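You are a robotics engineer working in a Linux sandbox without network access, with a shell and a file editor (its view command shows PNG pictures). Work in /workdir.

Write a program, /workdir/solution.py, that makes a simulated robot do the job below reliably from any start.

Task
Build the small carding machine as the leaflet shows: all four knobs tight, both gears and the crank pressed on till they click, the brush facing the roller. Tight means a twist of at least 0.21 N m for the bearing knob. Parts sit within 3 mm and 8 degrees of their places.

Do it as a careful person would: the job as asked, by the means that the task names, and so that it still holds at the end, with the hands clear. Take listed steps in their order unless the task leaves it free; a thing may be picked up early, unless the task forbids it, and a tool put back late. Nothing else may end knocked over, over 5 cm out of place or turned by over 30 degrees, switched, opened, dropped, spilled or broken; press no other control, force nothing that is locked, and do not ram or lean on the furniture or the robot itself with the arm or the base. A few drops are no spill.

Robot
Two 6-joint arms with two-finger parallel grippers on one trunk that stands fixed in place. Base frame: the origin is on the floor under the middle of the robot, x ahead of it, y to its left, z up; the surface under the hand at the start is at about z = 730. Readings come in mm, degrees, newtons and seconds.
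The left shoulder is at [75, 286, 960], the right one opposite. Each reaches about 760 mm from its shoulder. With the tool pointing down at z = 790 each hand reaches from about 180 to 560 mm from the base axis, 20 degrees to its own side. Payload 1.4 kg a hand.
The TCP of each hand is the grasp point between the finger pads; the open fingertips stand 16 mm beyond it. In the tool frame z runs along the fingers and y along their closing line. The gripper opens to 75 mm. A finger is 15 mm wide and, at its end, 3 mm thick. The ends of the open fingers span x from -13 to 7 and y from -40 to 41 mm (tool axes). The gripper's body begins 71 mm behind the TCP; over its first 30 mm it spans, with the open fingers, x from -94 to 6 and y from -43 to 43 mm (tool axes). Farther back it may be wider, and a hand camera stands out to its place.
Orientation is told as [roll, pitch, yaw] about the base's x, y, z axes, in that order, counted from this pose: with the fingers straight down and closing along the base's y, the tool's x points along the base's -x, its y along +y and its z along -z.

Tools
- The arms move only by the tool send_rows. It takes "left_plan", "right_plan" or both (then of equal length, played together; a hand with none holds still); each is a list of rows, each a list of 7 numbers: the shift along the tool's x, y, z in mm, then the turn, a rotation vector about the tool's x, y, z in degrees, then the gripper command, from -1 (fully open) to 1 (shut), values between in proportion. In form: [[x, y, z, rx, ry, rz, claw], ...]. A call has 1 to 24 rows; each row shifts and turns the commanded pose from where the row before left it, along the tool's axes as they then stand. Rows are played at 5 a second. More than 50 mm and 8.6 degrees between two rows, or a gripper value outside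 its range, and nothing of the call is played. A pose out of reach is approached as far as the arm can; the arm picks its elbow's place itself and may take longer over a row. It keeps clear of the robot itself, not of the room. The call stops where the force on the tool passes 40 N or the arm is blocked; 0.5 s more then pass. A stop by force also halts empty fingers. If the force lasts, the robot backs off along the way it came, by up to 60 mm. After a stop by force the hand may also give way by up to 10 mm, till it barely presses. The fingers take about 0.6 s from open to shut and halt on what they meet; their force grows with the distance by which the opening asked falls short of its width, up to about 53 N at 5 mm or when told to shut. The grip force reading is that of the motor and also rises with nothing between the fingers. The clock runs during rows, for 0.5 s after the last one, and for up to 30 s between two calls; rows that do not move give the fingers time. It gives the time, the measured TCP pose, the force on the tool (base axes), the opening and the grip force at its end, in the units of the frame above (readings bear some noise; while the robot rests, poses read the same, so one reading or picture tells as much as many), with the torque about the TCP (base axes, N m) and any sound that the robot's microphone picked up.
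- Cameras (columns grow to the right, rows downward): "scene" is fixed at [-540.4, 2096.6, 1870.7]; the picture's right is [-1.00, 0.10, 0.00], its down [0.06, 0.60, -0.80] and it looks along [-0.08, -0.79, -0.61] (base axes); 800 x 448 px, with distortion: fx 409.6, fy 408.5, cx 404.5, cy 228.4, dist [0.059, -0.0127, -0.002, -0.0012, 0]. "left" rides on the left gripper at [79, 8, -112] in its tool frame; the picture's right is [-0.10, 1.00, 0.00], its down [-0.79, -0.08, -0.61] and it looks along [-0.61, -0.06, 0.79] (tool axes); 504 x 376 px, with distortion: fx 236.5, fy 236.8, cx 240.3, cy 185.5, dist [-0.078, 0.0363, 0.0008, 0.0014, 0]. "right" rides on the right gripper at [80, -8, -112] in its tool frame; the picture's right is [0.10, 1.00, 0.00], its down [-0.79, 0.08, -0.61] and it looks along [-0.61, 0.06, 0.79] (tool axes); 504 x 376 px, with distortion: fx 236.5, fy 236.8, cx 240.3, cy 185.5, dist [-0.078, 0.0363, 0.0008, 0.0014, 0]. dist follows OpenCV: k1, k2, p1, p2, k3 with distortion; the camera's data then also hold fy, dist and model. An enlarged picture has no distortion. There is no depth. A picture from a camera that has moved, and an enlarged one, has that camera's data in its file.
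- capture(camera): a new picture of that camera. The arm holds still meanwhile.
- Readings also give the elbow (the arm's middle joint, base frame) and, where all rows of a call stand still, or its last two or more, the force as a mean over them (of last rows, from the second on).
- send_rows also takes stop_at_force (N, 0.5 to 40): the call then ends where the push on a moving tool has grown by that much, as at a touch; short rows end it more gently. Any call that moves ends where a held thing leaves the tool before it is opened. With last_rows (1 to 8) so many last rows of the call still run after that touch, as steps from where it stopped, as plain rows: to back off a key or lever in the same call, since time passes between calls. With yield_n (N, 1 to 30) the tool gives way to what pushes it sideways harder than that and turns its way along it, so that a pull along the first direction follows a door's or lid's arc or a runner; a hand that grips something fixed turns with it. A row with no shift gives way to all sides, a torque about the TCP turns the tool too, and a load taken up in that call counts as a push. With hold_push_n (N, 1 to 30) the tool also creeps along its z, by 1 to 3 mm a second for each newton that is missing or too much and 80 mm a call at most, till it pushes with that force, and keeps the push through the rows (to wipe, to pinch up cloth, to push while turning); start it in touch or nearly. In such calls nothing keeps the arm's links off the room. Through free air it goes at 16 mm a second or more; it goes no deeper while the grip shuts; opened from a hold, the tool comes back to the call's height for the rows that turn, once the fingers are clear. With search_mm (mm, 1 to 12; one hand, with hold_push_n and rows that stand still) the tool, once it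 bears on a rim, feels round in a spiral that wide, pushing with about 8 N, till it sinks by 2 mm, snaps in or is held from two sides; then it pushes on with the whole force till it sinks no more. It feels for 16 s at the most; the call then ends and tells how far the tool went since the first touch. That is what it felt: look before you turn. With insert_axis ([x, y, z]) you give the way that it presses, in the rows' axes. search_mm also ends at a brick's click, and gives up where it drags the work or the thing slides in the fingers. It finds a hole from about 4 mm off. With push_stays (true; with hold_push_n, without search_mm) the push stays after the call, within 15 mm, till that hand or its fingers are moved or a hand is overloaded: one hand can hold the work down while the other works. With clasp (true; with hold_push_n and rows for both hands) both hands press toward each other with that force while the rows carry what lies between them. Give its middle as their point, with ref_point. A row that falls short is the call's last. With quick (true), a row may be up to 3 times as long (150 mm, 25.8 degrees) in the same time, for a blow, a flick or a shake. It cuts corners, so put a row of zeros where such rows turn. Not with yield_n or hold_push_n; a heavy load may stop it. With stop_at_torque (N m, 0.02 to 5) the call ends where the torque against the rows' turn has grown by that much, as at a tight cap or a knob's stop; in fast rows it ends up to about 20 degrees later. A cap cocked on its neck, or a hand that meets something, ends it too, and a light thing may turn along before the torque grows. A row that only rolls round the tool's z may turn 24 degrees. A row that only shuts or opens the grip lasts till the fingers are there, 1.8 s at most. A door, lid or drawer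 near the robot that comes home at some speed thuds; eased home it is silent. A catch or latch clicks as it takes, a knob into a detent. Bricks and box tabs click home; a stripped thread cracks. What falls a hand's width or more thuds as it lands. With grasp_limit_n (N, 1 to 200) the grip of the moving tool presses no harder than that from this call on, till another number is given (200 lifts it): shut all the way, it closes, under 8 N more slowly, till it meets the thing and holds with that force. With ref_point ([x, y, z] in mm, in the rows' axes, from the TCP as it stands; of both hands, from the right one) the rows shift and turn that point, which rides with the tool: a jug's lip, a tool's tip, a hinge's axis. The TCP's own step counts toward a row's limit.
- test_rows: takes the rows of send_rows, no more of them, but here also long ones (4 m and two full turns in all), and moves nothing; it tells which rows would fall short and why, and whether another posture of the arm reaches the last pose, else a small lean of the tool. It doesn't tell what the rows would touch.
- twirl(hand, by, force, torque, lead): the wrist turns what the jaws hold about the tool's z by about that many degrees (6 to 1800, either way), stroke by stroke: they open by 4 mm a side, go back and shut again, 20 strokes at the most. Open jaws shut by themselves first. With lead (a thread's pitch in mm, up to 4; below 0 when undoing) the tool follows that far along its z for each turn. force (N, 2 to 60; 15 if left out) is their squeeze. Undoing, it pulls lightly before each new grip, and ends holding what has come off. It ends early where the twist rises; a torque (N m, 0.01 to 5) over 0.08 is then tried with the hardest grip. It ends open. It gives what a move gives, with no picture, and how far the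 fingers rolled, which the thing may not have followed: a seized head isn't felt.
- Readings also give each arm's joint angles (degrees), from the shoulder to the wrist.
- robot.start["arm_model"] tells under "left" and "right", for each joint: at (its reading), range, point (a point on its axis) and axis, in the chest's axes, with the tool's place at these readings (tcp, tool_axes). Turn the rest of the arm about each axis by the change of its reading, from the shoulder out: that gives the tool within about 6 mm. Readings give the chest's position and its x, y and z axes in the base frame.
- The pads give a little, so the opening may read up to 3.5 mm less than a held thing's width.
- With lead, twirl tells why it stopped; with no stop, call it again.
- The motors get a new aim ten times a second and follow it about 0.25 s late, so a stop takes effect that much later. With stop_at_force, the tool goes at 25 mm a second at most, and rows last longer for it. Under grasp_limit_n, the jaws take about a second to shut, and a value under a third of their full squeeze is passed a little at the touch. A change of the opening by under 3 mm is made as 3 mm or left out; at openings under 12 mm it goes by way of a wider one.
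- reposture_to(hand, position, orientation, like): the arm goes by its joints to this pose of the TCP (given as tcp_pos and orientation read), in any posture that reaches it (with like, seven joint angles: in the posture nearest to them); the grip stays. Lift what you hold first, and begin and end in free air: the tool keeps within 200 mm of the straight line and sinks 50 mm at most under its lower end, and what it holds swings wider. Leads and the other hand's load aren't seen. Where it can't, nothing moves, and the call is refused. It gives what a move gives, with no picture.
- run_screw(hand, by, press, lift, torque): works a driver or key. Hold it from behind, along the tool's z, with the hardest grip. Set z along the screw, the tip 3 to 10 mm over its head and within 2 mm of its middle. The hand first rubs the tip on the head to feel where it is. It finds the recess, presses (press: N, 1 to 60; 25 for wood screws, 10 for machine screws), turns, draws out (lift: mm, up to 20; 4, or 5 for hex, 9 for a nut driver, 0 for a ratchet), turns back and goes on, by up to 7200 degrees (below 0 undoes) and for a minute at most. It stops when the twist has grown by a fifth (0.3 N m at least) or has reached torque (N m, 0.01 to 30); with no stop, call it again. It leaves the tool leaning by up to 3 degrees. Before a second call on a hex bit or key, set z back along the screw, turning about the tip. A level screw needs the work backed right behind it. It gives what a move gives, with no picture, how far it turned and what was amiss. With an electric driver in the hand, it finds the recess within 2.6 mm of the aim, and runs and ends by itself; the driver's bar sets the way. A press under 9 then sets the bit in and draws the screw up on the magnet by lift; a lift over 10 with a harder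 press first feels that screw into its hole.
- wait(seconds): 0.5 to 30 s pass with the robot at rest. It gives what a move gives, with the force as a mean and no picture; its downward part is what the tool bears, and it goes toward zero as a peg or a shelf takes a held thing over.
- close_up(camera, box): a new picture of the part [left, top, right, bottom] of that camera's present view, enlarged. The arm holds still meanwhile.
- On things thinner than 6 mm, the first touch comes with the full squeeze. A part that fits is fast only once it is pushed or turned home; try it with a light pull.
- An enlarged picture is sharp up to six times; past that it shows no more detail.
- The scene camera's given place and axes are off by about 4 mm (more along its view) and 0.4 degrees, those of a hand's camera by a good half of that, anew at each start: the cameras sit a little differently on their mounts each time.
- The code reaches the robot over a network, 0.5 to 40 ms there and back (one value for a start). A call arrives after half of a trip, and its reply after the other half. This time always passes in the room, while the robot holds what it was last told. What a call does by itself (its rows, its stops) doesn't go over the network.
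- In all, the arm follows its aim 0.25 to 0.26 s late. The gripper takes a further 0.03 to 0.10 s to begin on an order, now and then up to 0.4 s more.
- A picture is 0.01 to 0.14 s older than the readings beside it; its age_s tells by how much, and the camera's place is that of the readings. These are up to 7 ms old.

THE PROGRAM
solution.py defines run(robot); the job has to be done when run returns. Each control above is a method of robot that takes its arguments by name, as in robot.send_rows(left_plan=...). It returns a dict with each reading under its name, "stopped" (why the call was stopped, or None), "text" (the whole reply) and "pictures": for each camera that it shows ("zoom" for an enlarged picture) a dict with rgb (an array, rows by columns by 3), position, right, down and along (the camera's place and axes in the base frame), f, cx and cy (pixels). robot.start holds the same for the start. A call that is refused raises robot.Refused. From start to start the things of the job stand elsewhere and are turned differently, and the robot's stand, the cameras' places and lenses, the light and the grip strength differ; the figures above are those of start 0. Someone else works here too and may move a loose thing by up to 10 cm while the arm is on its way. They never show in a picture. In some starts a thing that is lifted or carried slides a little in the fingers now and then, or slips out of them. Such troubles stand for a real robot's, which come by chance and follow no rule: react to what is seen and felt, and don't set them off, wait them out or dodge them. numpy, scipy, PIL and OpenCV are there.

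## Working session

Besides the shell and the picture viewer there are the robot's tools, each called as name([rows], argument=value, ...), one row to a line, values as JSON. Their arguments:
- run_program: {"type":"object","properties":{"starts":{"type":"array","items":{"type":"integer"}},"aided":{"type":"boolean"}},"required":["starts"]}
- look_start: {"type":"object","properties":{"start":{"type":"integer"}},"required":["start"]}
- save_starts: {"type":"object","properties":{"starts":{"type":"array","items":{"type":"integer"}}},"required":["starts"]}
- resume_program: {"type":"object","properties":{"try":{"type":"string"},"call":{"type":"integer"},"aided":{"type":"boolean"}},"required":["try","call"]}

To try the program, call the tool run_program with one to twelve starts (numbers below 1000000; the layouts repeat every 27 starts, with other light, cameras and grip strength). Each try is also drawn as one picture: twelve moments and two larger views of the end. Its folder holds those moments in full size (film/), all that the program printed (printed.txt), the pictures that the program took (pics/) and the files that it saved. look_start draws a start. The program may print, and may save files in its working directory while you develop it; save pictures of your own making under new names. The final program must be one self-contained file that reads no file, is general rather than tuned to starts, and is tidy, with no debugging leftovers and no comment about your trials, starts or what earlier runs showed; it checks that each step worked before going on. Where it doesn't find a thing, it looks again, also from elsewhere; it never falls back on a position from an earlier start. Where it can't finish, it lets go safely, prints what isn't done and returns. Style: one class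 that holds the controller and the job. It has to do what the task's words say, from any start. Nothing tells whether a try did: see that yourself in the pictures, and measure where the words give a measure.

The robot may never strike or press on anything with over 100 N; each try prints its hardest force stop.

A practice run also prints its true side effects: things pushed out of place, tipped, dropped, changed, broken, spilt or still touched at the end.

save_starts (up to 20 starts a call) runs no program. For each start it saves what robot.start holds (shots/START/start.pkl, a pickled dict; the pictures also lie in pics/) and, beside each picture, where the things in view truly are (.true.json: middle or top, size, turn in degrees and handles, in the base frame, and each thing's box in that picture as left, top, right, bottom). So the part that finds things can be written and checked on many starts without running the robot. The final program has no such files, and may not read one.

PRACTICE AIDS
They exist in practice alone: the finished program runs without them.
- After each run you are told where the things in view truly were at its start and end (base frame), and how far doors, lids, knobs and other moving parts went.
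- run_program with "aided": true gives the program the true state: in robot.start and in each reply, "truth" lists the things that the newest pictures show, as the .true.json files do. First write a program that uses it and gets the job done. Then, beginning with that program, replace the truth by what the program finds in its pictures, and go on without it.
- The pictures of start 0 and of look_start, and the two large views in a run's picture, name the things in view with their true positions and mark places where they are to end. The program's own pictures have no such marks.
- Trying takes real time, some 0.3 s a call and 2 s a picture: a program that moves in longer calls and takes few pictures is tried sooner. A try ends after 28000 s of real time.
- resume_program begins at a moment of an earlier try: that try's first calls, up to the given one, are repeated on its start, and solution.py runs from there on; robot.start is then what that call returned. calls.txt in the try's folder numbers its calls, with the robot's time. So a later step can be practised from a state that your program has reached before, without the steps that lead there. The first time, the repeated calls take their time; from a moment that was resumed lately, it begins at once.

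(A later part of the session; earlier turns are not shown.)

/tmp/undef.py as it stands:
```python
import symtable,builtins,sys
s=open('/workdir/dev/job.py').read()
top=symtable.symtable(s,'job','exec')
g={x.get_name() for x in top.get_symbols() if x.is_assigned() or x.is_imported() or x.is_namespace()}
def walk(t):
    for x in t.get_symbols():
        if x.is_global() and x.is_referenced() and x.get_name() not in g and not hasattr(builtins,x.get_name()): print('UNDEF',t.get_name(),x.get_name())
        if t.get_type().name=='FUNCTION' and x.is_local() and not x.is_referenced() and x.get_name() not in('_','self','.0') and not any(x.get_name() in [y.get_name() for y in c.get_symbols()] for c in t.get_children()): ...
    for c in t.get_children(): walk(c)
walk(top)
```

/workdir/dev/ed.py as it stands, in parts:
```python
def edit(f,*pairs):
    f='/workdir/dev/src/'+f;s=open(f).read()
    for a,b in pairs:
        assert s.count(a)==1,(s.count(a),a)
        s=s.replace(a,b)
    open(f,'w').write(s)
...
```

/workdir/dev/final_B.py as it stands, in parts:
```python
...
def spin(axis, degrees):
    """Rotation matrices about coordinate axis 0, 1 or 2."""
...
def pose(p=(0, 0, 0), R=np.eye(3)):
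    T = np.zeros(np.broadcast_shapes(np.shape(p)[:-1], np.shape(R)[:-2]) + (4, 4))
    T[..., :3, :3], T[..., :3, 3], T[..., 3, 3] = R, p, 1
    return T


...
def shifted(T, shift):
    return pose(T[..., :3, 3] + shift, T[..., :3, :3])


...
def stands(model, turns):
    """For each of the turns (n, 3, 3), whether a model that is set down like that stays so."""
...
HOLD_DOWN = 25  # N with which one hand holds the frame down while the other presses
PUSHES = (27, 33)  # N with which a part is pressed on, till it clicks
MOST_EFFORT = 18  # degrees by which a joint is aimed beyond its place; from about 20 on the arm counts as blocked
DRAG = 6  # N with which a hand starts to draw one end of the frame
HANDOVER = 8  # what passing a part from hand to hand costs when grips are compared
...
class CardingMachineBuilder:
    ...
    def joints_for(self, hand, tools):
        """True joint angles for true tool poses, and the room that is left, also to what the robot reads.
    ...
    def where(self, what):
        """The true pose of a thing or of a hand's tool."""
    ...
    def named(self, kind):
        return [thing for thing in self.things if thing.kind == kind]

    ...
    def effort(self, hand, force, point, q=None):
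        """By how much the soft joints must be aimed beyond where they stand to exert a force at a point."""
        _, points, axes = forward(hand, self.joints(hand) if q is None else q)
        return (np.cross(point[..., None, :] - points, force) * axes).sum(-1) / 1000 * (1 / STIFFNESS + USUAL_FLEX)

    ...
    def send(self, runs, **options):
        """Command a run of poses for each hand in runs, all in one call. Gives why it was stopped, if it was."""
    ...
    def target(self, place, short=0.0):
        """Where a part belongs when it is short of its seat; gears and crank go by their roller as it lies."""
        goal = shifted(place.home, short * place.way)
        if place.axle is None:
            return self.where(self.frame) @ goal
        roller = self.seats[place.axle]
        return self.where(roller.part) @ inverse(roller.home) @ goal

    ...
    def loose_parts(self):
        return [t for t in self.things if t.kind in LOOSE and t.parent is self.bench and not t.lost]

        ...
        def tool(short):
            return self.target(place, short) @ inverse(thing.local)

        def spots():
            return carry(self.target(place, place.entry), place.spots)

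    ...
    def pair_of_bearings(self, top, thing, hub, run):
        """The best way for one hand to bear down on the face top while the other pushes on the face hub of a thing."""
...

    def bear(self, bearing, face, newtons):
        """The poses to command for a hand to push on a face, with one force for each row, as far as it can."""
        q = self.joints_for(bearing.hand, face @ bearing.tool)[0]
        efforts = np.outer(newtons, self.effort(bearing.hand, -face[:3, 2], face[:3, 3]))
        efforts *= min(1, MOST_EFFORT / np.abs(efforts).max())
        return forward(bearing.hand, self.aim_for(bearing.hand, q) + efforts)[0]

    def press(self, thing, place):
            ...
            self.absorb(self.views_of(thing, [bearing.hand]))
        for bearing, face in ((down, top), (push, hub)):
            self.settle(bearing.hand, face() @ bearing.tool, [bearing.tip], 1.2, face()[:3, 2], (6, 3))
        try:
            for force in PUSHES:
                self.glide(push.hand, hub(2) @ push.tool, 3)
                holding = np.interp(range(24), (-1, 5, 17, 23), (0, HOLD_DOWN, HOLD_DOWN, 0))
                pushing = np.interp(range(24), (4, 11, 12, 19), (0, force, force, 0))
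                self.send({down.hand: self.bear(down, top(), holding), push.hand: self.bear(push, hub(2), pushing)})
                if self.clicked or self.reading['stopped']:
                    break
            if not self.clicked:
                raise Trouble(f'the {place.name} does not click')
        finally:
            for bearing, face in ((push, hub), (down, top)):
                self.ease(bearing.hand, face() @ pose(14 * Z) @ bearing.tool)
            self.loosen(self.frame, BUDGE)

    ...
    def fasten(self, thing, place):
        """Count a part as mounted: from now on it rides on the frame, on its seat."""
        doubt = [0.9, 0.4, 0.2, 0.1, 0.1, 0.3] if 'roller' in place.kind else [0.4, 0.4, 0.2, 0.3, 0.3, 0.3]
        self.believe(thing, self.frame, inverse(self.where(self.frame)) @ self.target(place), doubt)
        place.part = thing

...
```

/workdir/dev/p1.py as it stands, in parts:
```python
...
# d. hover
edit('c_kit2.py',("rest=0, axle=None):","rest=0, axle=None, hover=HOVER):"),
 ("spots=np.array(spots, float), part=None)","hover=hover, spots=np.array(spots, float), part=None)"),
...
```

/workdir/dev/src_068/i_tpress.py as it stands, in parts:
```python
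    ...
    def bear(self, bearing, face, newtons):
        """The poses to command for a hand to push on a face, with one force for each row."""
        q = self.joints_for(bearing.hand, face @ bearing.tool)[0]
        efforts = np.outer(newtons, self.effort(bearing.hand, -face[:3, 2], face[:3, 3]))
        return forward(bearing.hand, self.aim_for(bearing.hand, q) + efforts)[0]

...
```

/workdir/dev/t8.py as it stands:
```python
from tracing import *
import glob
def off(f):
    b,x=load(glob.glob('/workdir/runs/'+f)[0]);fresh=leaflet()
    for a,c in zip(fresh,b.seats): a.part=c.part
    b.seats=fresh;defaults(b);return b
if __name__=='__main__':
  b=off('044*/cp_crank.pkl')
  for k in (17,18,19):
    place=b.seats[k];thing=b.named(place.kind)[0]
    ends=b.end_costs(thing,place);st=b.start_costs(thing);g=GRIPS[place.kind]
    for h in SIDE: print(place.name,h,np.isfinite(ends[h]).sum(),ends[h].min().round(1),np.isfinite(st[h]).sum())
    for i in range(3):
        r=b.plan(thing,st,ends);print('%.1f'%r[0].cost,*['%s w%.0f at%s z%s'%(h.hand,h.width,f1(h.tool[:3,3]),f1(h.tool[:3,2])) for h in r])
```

View /workdir/pics/ends_170.png

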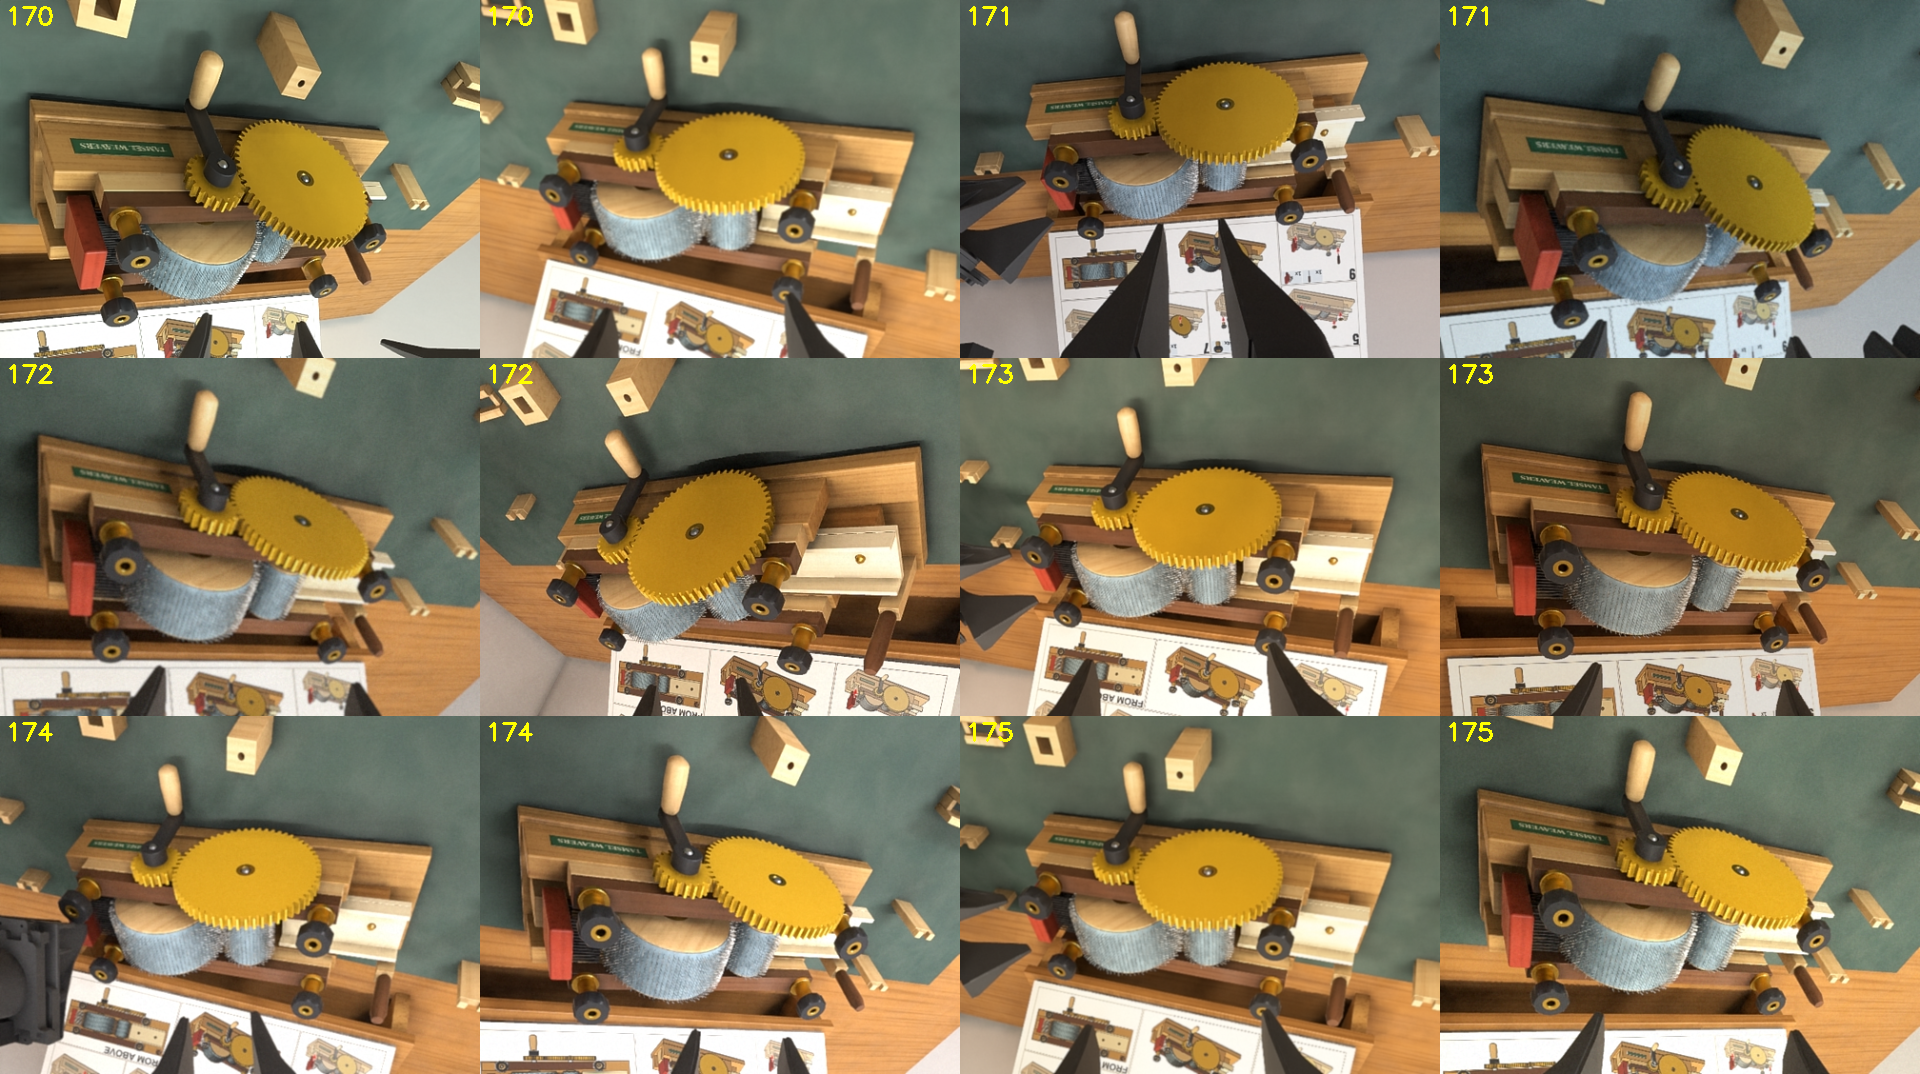

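View /workdir/pics/ends_176.png

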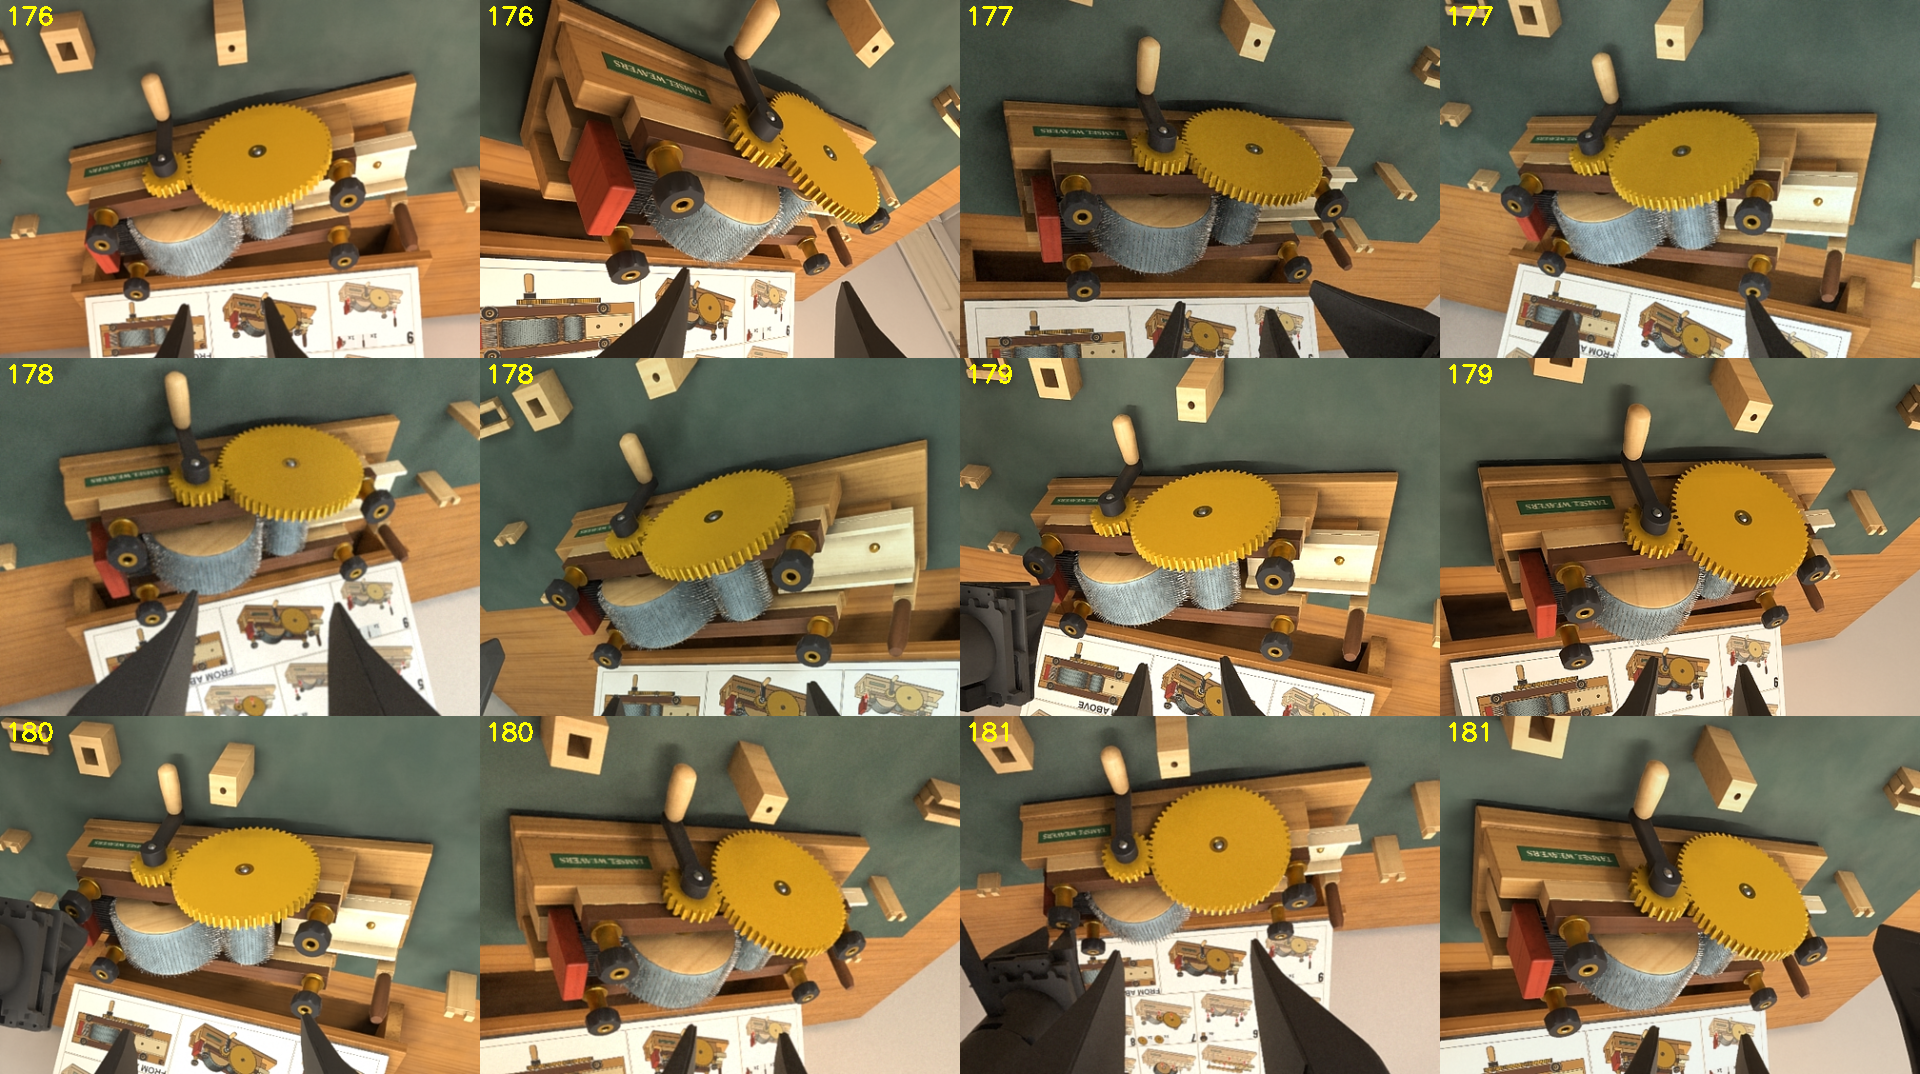

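```bash
cd /workdir; python3 - <<'E'
for s in (178,174,173):
    L=[l.split() for l in open(f'runs/071_start{s}/calls.txt') if l[0].isdigit()]
    t=[float(l[1]) for l in L];d=[0]+[b-a for a,b in zip(t,t[1:])]
    n=len(L);out=[];pic=0
    for i in range(n):
        if i>n-(420 if s==178 else 300): out.append(('P' if L[i][3]!='send_rows' else '%.1f'%d[i])+(f'[{L[i][0]}]' if i%25==0 else ''))
    print(s,' '.join(out))
E
grep -h "both\|does not click" runs/0[56]*/log.txt | grep -c "does not click"; grep -l "does not click" runs/*/printed.txt | tail -12
```

```text
178 0.7 0.7 0.8 5.4 0.7 5.4 1.1 1.1 0.8 3.6[1076] 1.4 3.2 2.7 P 2.8 P 8.5 0.8 3.0 0.9 P 1.3 3.5 1.5 P 1.3 0.7 0.7 1.0 0.7 0.7 0.8 0.7 0.7 5.4[1101] 0.7 5.3 1.1 1.2 0.7 3.6 1.2 3.4 2.7 P 2.8 P 8.4 0.8 3.0 1.0 P 1.3 3.5 1.5 P 1.3 0.7 0.8 0.9[1126] 0.7 0.8 0.7 5.3 0.7 5.4 1.1 1.1 0.8 3.6 1.4 3.2 2.6 P 2.8 P 9.1 0.8 3.0 0.9 P 1.4 3.5 1.5 P[1151] 1.3 0.7 0.8 0.9 0.8 0.7 0.7 5.6 0.7 5.3 1.2 1.1 0.7 3.6 1.2 3.4 2.7 P 2.9 P 8.9 0.7 3.1 0.9 P[1176] 1.2 3.9 1.7 P 1.1 0.7 0.7 1.0 0.7 0.7 0.7 5.4 1.1 1.1 2.2 0.7 0.9 4.8 0.7 0.8 P 1.7 P 1.0 0.9[1201] 1.6 P 1.0 2.3 1.0 0.8 2.9 P P 1.8 P P 1.5 0.7 0.8 1.3 P P 1.9 4.5 0.9 1.4 P P 4.4[1226] 0.8 0.9 3.2 1.0 P 1.2 4.1 1.5 P 1.4 0.7 0.7 0.8 0.7 0.7 1.2 5.3 1.1 1.2 2.0 1.0 0.7 5.6 1.1 0.7[1251] P 1.7 P 0.8 0.8 0.9 2.1 P 2.4 4.3 1.0 9.4 3.3 1.0 3.6 0.7 0.8 P P 2.1 P P 1.1 1.0 0.7[1276] 1.3 P P 1.4 5.6 6.2 1.6 3.1 P P 1.8 P P P 2.0 0.7 0.7 0.8 0.7 1.3 P P 1.4 4.6 0.9[1301] 1.3 P P 2.2 4.5 0.7 3.3 0.9 P 1.4 4.1 2.1 P 1.2 0.8 0.7 0.7 0.8 0.7 0.7 5.4 0.9 1.1 2.4 0.9[1326] 0.8 2.8 1.1 P 1.8 P 1.0 0.7 1.0 3.3 P 1.5 3.8 0.9 0.9 2.2 P P 1.6 0.7 P P P P 2.0[1351] 0.7 0.7 1.4 4.5 1.1 4.6 1.1 P P 1.8 0.8 0.7 P P P P 2.0 0.7 0.7 0.8 0.7 1.3 4.6 1.1 4.5[1376] 1.2 P P 1.9 0.7 0.7 P P P P 2.1 0.7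 0.7 0.8 0.7 0.7 1.4 P P 3.4 1.0 1.5 P P 3.1[1401] 5.5 0.8 0.9 0.7 P 1.6 P 0.8 1.5 1.3 P 2.1 3.0 0.8 3.3 0.9 3.7 1.1 0.8 P P 2.4 0.8 P P[1426] 1.3 0.7 1.4 1.0 1.3 P P 2.7 3.4 2.7 0.8 4.4 1.0 0.7 P P 1.9 P P 1.0 0.7 1.5 1.3 1.3 P[1451] P 1.7 5.8 2.1 1.8 2.5 P P 1.5 P P P P 8.0 0.7 0.7 0.7 0.8 1.3 P P 2.1 1.0 1.4 P[1476] P 5.1 1.0 4.0 P 3.0 P 9.7 2.6
174 P 9.7 0.8 2.2 0.9 P 1.2 4.0 1.9 P 1.3 0.7 0.7 0.7 0.7 0.7 0.8 0.7[1151] 5.3 1.1 1.1 2.2 1.5 1.2 1.2 0.7 4.3 0.7 P 1.7 0.8 0.7 P 0.9 0.9 1.5 P 1.0 2.1 0.9 0.9 3.2 P[1176] P 1.8 0.7 P P 1.5 0.8 0.7 0.8 0.7 1.5 P P 1.8 4.5 0.9 1.4 P P 4.1 0.9 1.0 1.8 0.9 P[1201] 1.4 4.6 1.1 P 1.2 0.8 0.7 0.9 0.7 0.7 0.8 1.1 5.3 1.1 1.1 2.4 1.0 4.2 1.3 0.7 P 1.6 0.8 0.7 0.7[1226] 0.7 0.7 0.8 P 0.9 0.9 2.1 P 2.4 4.5 1.0 3.9 1.0 4.2 0.7 0.7 P P 2.0 0.7 0.8 0.7 0.7 0.7 P[1251] P 1.2 0.7 1.0 0.9 1.5 P P 3.1 3.8 5.6 1.7 1.3 4.4 0.9 0.7 P P 1.7 P P 1.0 0.9 0.9 1.4[1276] P P 1.3 3.8 4.5 2.8 2.4 P P 1.4 0.7 P P P 1.3 0.7 0.8 1.3 P P 1.5 4.6 1.0 1.5 P[1301] P 2.6 2.2 0.9 1.0 4.3 0.9 P 1.5 4.5 1.2 P 1.4 0.7 0.7 0.9 0.8 0.7 0.7 5.3 0.9 1.1 1.7 1.0 3.5[1326] 1.1 0.7 P 2.0 P 1.0 1.0 3.3 P 1.5 3.4 1.0 1.0 2.2 P P 1.5 0.7 P P P P 1.9 0.7 0.7[1351] 0.8 0.7 1.3 P P 3.3 0.9 1.5 P P 1.9 1.4 P 4.4 P 3.0 5.6 0.9 1.1 0.7 P 1.5 P 0.8 1.0[1376] 1.3 P 5.6 0.8 5.8 0.9 1.0 3.4 0.9 P P 1.7 0.8 P P 1.0 0.7 0.8 0.9 0.7 1.4 P P 1.3 3.8[1401] 3.5 1.7 4.1 P P 1.7 P P P P 2.1 0.7 0.7 0.7 1.4 4.5 1.1 P P 2.3 1.0 1.5 P P 5.5[1426] P 1.8 2.4 P 9.1 3.2
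173 1.0 2.0 0.9 P[976] 1.7 3.2 1.8 P 1.2 0.7 0.7 0.9 0.8 0.7 0.7 0.7 5.3 1.2 1.1 1.9 0.7 4.4 0.7 P 1.6 0.8 P 0.8 1.0[1001] 1.5 P 1.0 2.3 0.9 0.8 3.3 P P 1.7 P P 1.4 0.7 0.7 1.5 P P 1.7 4.6 0.9 1.3 P P 4.5[1026] 0.8 0.9 3.4 1.0 P 1.2 4.1 1.5 P 1.4 0.7 0.9 0.8 0.7 0.7 0.7 0.9 5.5 1.2 1.1 2.2 0.9 0.8 2.2 1.3[1051] 0.7 P 1.5 0.7 P 0.9 0.9 1.9 P 2.4 4.2 0.8 5.8 1.3 0.9 2.7 1.3 0.7 P P 1.6 0.8 P P 1.0[1076] 0.7 0.9 0.9 1.5 P P 2.5 5.1 5.1 1.0 2.4 0.7 0.7 P P 1.8 0.8 P P 1.2 1.0 0.9 1.6 P P[1101] 1.3 4.6 2.9 2.0 3.1 P P 1.7 P P P 1.9 0.7 0.7 1.4 P P 1.5 4.5 1.0 1.3 P P 4.4 0.9[1126] 0.9 3.1 0.9 P 1.7 4.2 1.3 P 1.5 0.7 0.9 0.9 0.8 0.7 0.7 5.3 1.0 1.1 1.9 0.9 3.1 1.1 P 1.9 0.8[1151] P 1.0 0.9 3.3 P 1.2 4.0 0.9 0.9 2.1 P P 1.3 0.8 0.7 P P P P 1.9 0.7 0.7 0.7 0.8 0.7[1176] 1.3 P P 3.5 0.9 1.5 P P 3.3 4.8 1.0 0.7 P 1.7 0.7 0.7 P 0.9 1.4 1.2 P 2.2 2.8 0.8 3.9[1201] 1.4 3.8 1.1 0.7 P P 2.2 0.7 P P 1.2 0.8 0.7 1.4 0.9 1.4 P P 2.7 3.6 2.9 0.8 3.8 0.9 0.7[1226] P P 1.6 0.8 P P 1.1 0.7 1.4 0.9 1.3 P P 1.6 6.0 0.9 1.7 2.9 P P 1.5 P P P P[1251] 2.0 0.7 0.7 1.4 4.5 1.1 P P 2.3 0.9 1.5 P P 5.8 P 1.5 4.0 P 10.5 2.2
2
runs/051_start12/printed.txt
runs/055_start33/printed.txt
runs/070_start153/printed.txt
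runs/070_start45/printed.txt
runs/071_start174/printed.txt
runs/071_start178/printed.txt
```

```bash
cd /workdir/dev; export PYTHONPATH=/workdir/dev:$PYTHONPATH; cat > /tmp/p3.py <<'E'
from t24 import *
fs=sorted(glob.glob('/workdir/runs/06[0-3]*/cp_large_gear.pkl'))+sorted(glob.glob('/workdir/runs/05[5-9]*/cp_large_gear.pkl'))
seen=set()
for f in fs:
  run=f.split('/')[-2];lay=int(run.split('start')[1])%27
  if lay in seen: continue
  seen.add(lay)
  try: b=off(run+'/cp_large_gear.pkl')
  except Exception as e: print(run,repr(e)[:50]);continue
  b.whim=np.zeros(3);out=[]
  for t in b.loose_parts():
      if t.kind=='brush': t.lost=True
  for k in (15,16,17):
    place=b.seats[k];thing=b.named(place.kind)[0]
    thing.parent,thing.local=b.frame,shifted(place.home,place.rest*place.way)
    knob=b.seats[13 if k==15 else 14]
    top,hub=b.where(knob.part)@pose(33*Z),b.target(place,place.rest)@pose(-place.spots[0],spin(1,-90))
    try: d,p=b.pair_of_bearings(top,thing,hub,place.rest)
    except Trouble: out.append('none');continue
    e=lambda o,face,F: np.abs(b.effort(o.hand,-F*face[:3,2],face[:3,3],b.joints_for(o.hand,face@o.tool)[0])).max()
    out.append('down %s %.0f push %.0f tilt %.0f'%(d.hand[0],e(d,top,25),e(p,hub,27),np.degrees(np.arccos(-p.tool[2,2]))))
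    b.fasten(thing,place)
  print(lay,f1(b.where(b.frame)[:2,3]),' | '.join(out),flush=True)
E
timeout 500 python3 /tmp/p3.py
```

```text
19 [553.6 169.1] down l 8 push 10 tilt 15 | down r 17 push 12 tilt 15 | down r 17 push 19 tilt 30
24 [554.7 25.6] down l 12 push 18 tilt 30 | down r 10 push 11 tilt 15 | down r 10 push 11 tilt 15
2 [611.1 -11.8] down l 13 push 12 tilt 15 | down r 11 push 10 tilt 15 | down r 11 push 10 tilt 15
5 [559.1 42.0] down l 14 push 10 tilt 15 | down r 9 push 13 tilt 15 | down r 9 push 13 tilt 15
6 [506.3 108.7] down l 7 push 21 tilt 45 | down r 13 push 17 tilt 30 | down r 9 push 10 tilt 15
8 [600.9 -26.8] down l 13 push 11 tilt 15 | down r 10 push 11 tilt 15 | down r 10 push 11 tilt 15
12 [500.1 90.8] down l 7 push 21 tilt 45 | down r 13 push 17 tilt 30 | down r 11 push 11 tilt 15
13 [548.0 74.4] down l 8 push 8 tilt 15 | down r 10 push 12 tilt 15 | down r 10 push 11 tilt 15
16 [486.1 -40.4] down l 13 push 25 tilt 45 | down r 8 push 16 tilt 30 | down r 8 push 16 tilt 30
0 [610.9 -6.8] down l 12 push 12 tilt 15 | down r 12 push 10 tilt 15 | down r 12 push 10 tilt 15
1 [477.4 114.4] down l 7 push 22 tilt 45 | down r 9 push 11 tilt 15 | down r 9 push 11 tilt 15
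20 [609.1 12.4] down l 12 push 9 tilt 15 | down r 12 push 11 tilt 15 | down r 12 push 10 tilt 15
22 [488.8 1.0] down l 12 push 22 tilt 45 | down r 8 push 10 tilt 15 | down r 8 push 9 tilt 15
11 [476.4 -45.6] down l 13 push 16 tilt 30 | down r 7 push 22 tilt 45 | down r 7 push 22 tilt 45
15 [533.1 -29.9] down l 14 push 19 tilt 30 | down r 8 push 10 tilt 15 | down r 8 push 10 tilt 15
4 [497.7 -48.8] down l 12 push 23 tilt 45 | down r 8 push 9 tilt 15 | down r 8 push 9 tilt 15
7 [500.4 -10.2] down l 8 push 22 tilt 45 | down r 8 push 10 tilt 15 | down r 8 push 10 tilt 15
9 [487.8 0.4] down l 13 push 22 tilt 45 | down r 8 push 10 tilt 15 | down r 8 push 10 tilt 15
10 [485.9 -35.0] down l 12 push 23 tilt 45 | down r 8 push 9 tilt 15 | down r 8 push 9 tilt 15
14 [522.1 101.9] down l 8 push 21 tilt 45 | down r 13 push 11 tilt 15 | down r 11 push 11 tilt 15
17 [526.2 120.4] down l 8 push 22 tilt 45 | down r 10 push 17 tilt 30 | down r 10 push 10 tilt 15
21 [529.9 83.2] down l 8 push 21 tilt 45 | down r 11 push 11 tilt 15 | down r 9 push 11 tilt 15
3 [480.2 -11.4] down l 8 push 22 tilt 45 | down r 8 push 9 tilt 15 | down r 8 push 9 tilt 15
23 [474.7 -80.3] down l 9 push 21 tilt 45 | down r 7 push 10 tilt 15 | down r 7 push 10 tilt 15
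25 [493.1 50.5] down l 8 push 20 tilt 45 | down r 8 push 11 tilt 15 | down r 8 push 11 tilt 15
26 [489.1 117.7] down l 7 push 25 tilt 45 | down r 9 push 11 tilt 15 | down r 9 push 11 tilt 15
```

```bash
cd /workdir/dev; export PYTHONPATH=/workdir/dev:$PYTHONPATH; cat > /tmp/e1.py <<'E'
from ed import *
edit('c_kit2.py',("MOST_EFFORT = 18  # degrees by which a joint is aimed beyond its place; from about 20 on the arm counts as blocked\n",""),
("PUSHES = (27, 33)","MOST_LASTING = 18  # degrees by which a joint may be held off its aim for long without counting as blocked\nPUSHES = (27, 33)"))
edit('i_tpress.py',
("def bear(self, bearing, face, newtons):","def bear(self, bearing, face, newtons, most=np.inf):"),
('''push on a face, with one force for each row, as far as it can."""''','''push on a face, with one force for each row.

        The forces are scaled down if a joint would have to be aimed more than most degrees beyond where it stands.
        """'''),
("min(1, MOST_EFFORT / np.abs","min(1, most / np.abs"),
("""                self.send({down.hand: self.bear(down, top(), holding), push.hand: self.bear(push, hub(2), pushing)})
""","""                self.send({down.hand: self.bear(down, top(), holding, MOST_LASTING),
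                           push.hand: self.bear(push, hub(2), pushing)})
"""))
E
python3 /tmp/e1.py; python3 build.py; awk 'length>120' job.py; python3 /tmp/undef.py | grep UNDEF; cd ..; cp dev/job.py solution.py; cp dev/job.py dev/job_C.py; diff dev/final_B.py solution.py; python3 -c "import solution"; grep -n "open(\|pickle\|np.load\|imread\|truth" solution.py; df -h /workdir | tail -1
```

```text
552a553
> MOST_LASTING = 18  # degrees by which a joint may be held off its aim for long without counting as blocked
554d554
< MOST_EFFORT = 18  # degrees by which a joint is aimed beyond its place; from about 20 on the arm counts as blocked
2485,2486c2485,2489
<     def bear(self, bearing, face, newtons):
<         """The poses to command for a hand to push on a face, with one force for each row, as far as it can."""
---
>     def bear(self, bearing, face, newtons, most=np.inf):
>         """The poses to command for a hand to push on a face, with one force for each row.
> 
>         The forces are scaled down if a joint would have to be aimed more than most degrees beyond where it stands.
>         """
2489c2492
<         efforts *= min(1, MOST_EFFORT / np.abs(efforts).max())
---
>         efforts *= min(1, most / np.abs(efforts).max())
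2517c2520,2521
<                 self.send({down.hand: self.bear(down, top(), holding), push.hand: self.bear(push, hub(2), pushing)})
---
>                 self.send({down.hand: self.bear(down, top(), holding, MOST_LASTING),
>                            push.hand: self.bear(push, hub(2), pushing)})
/dev/vda        252G   22G   60G  27% /
```

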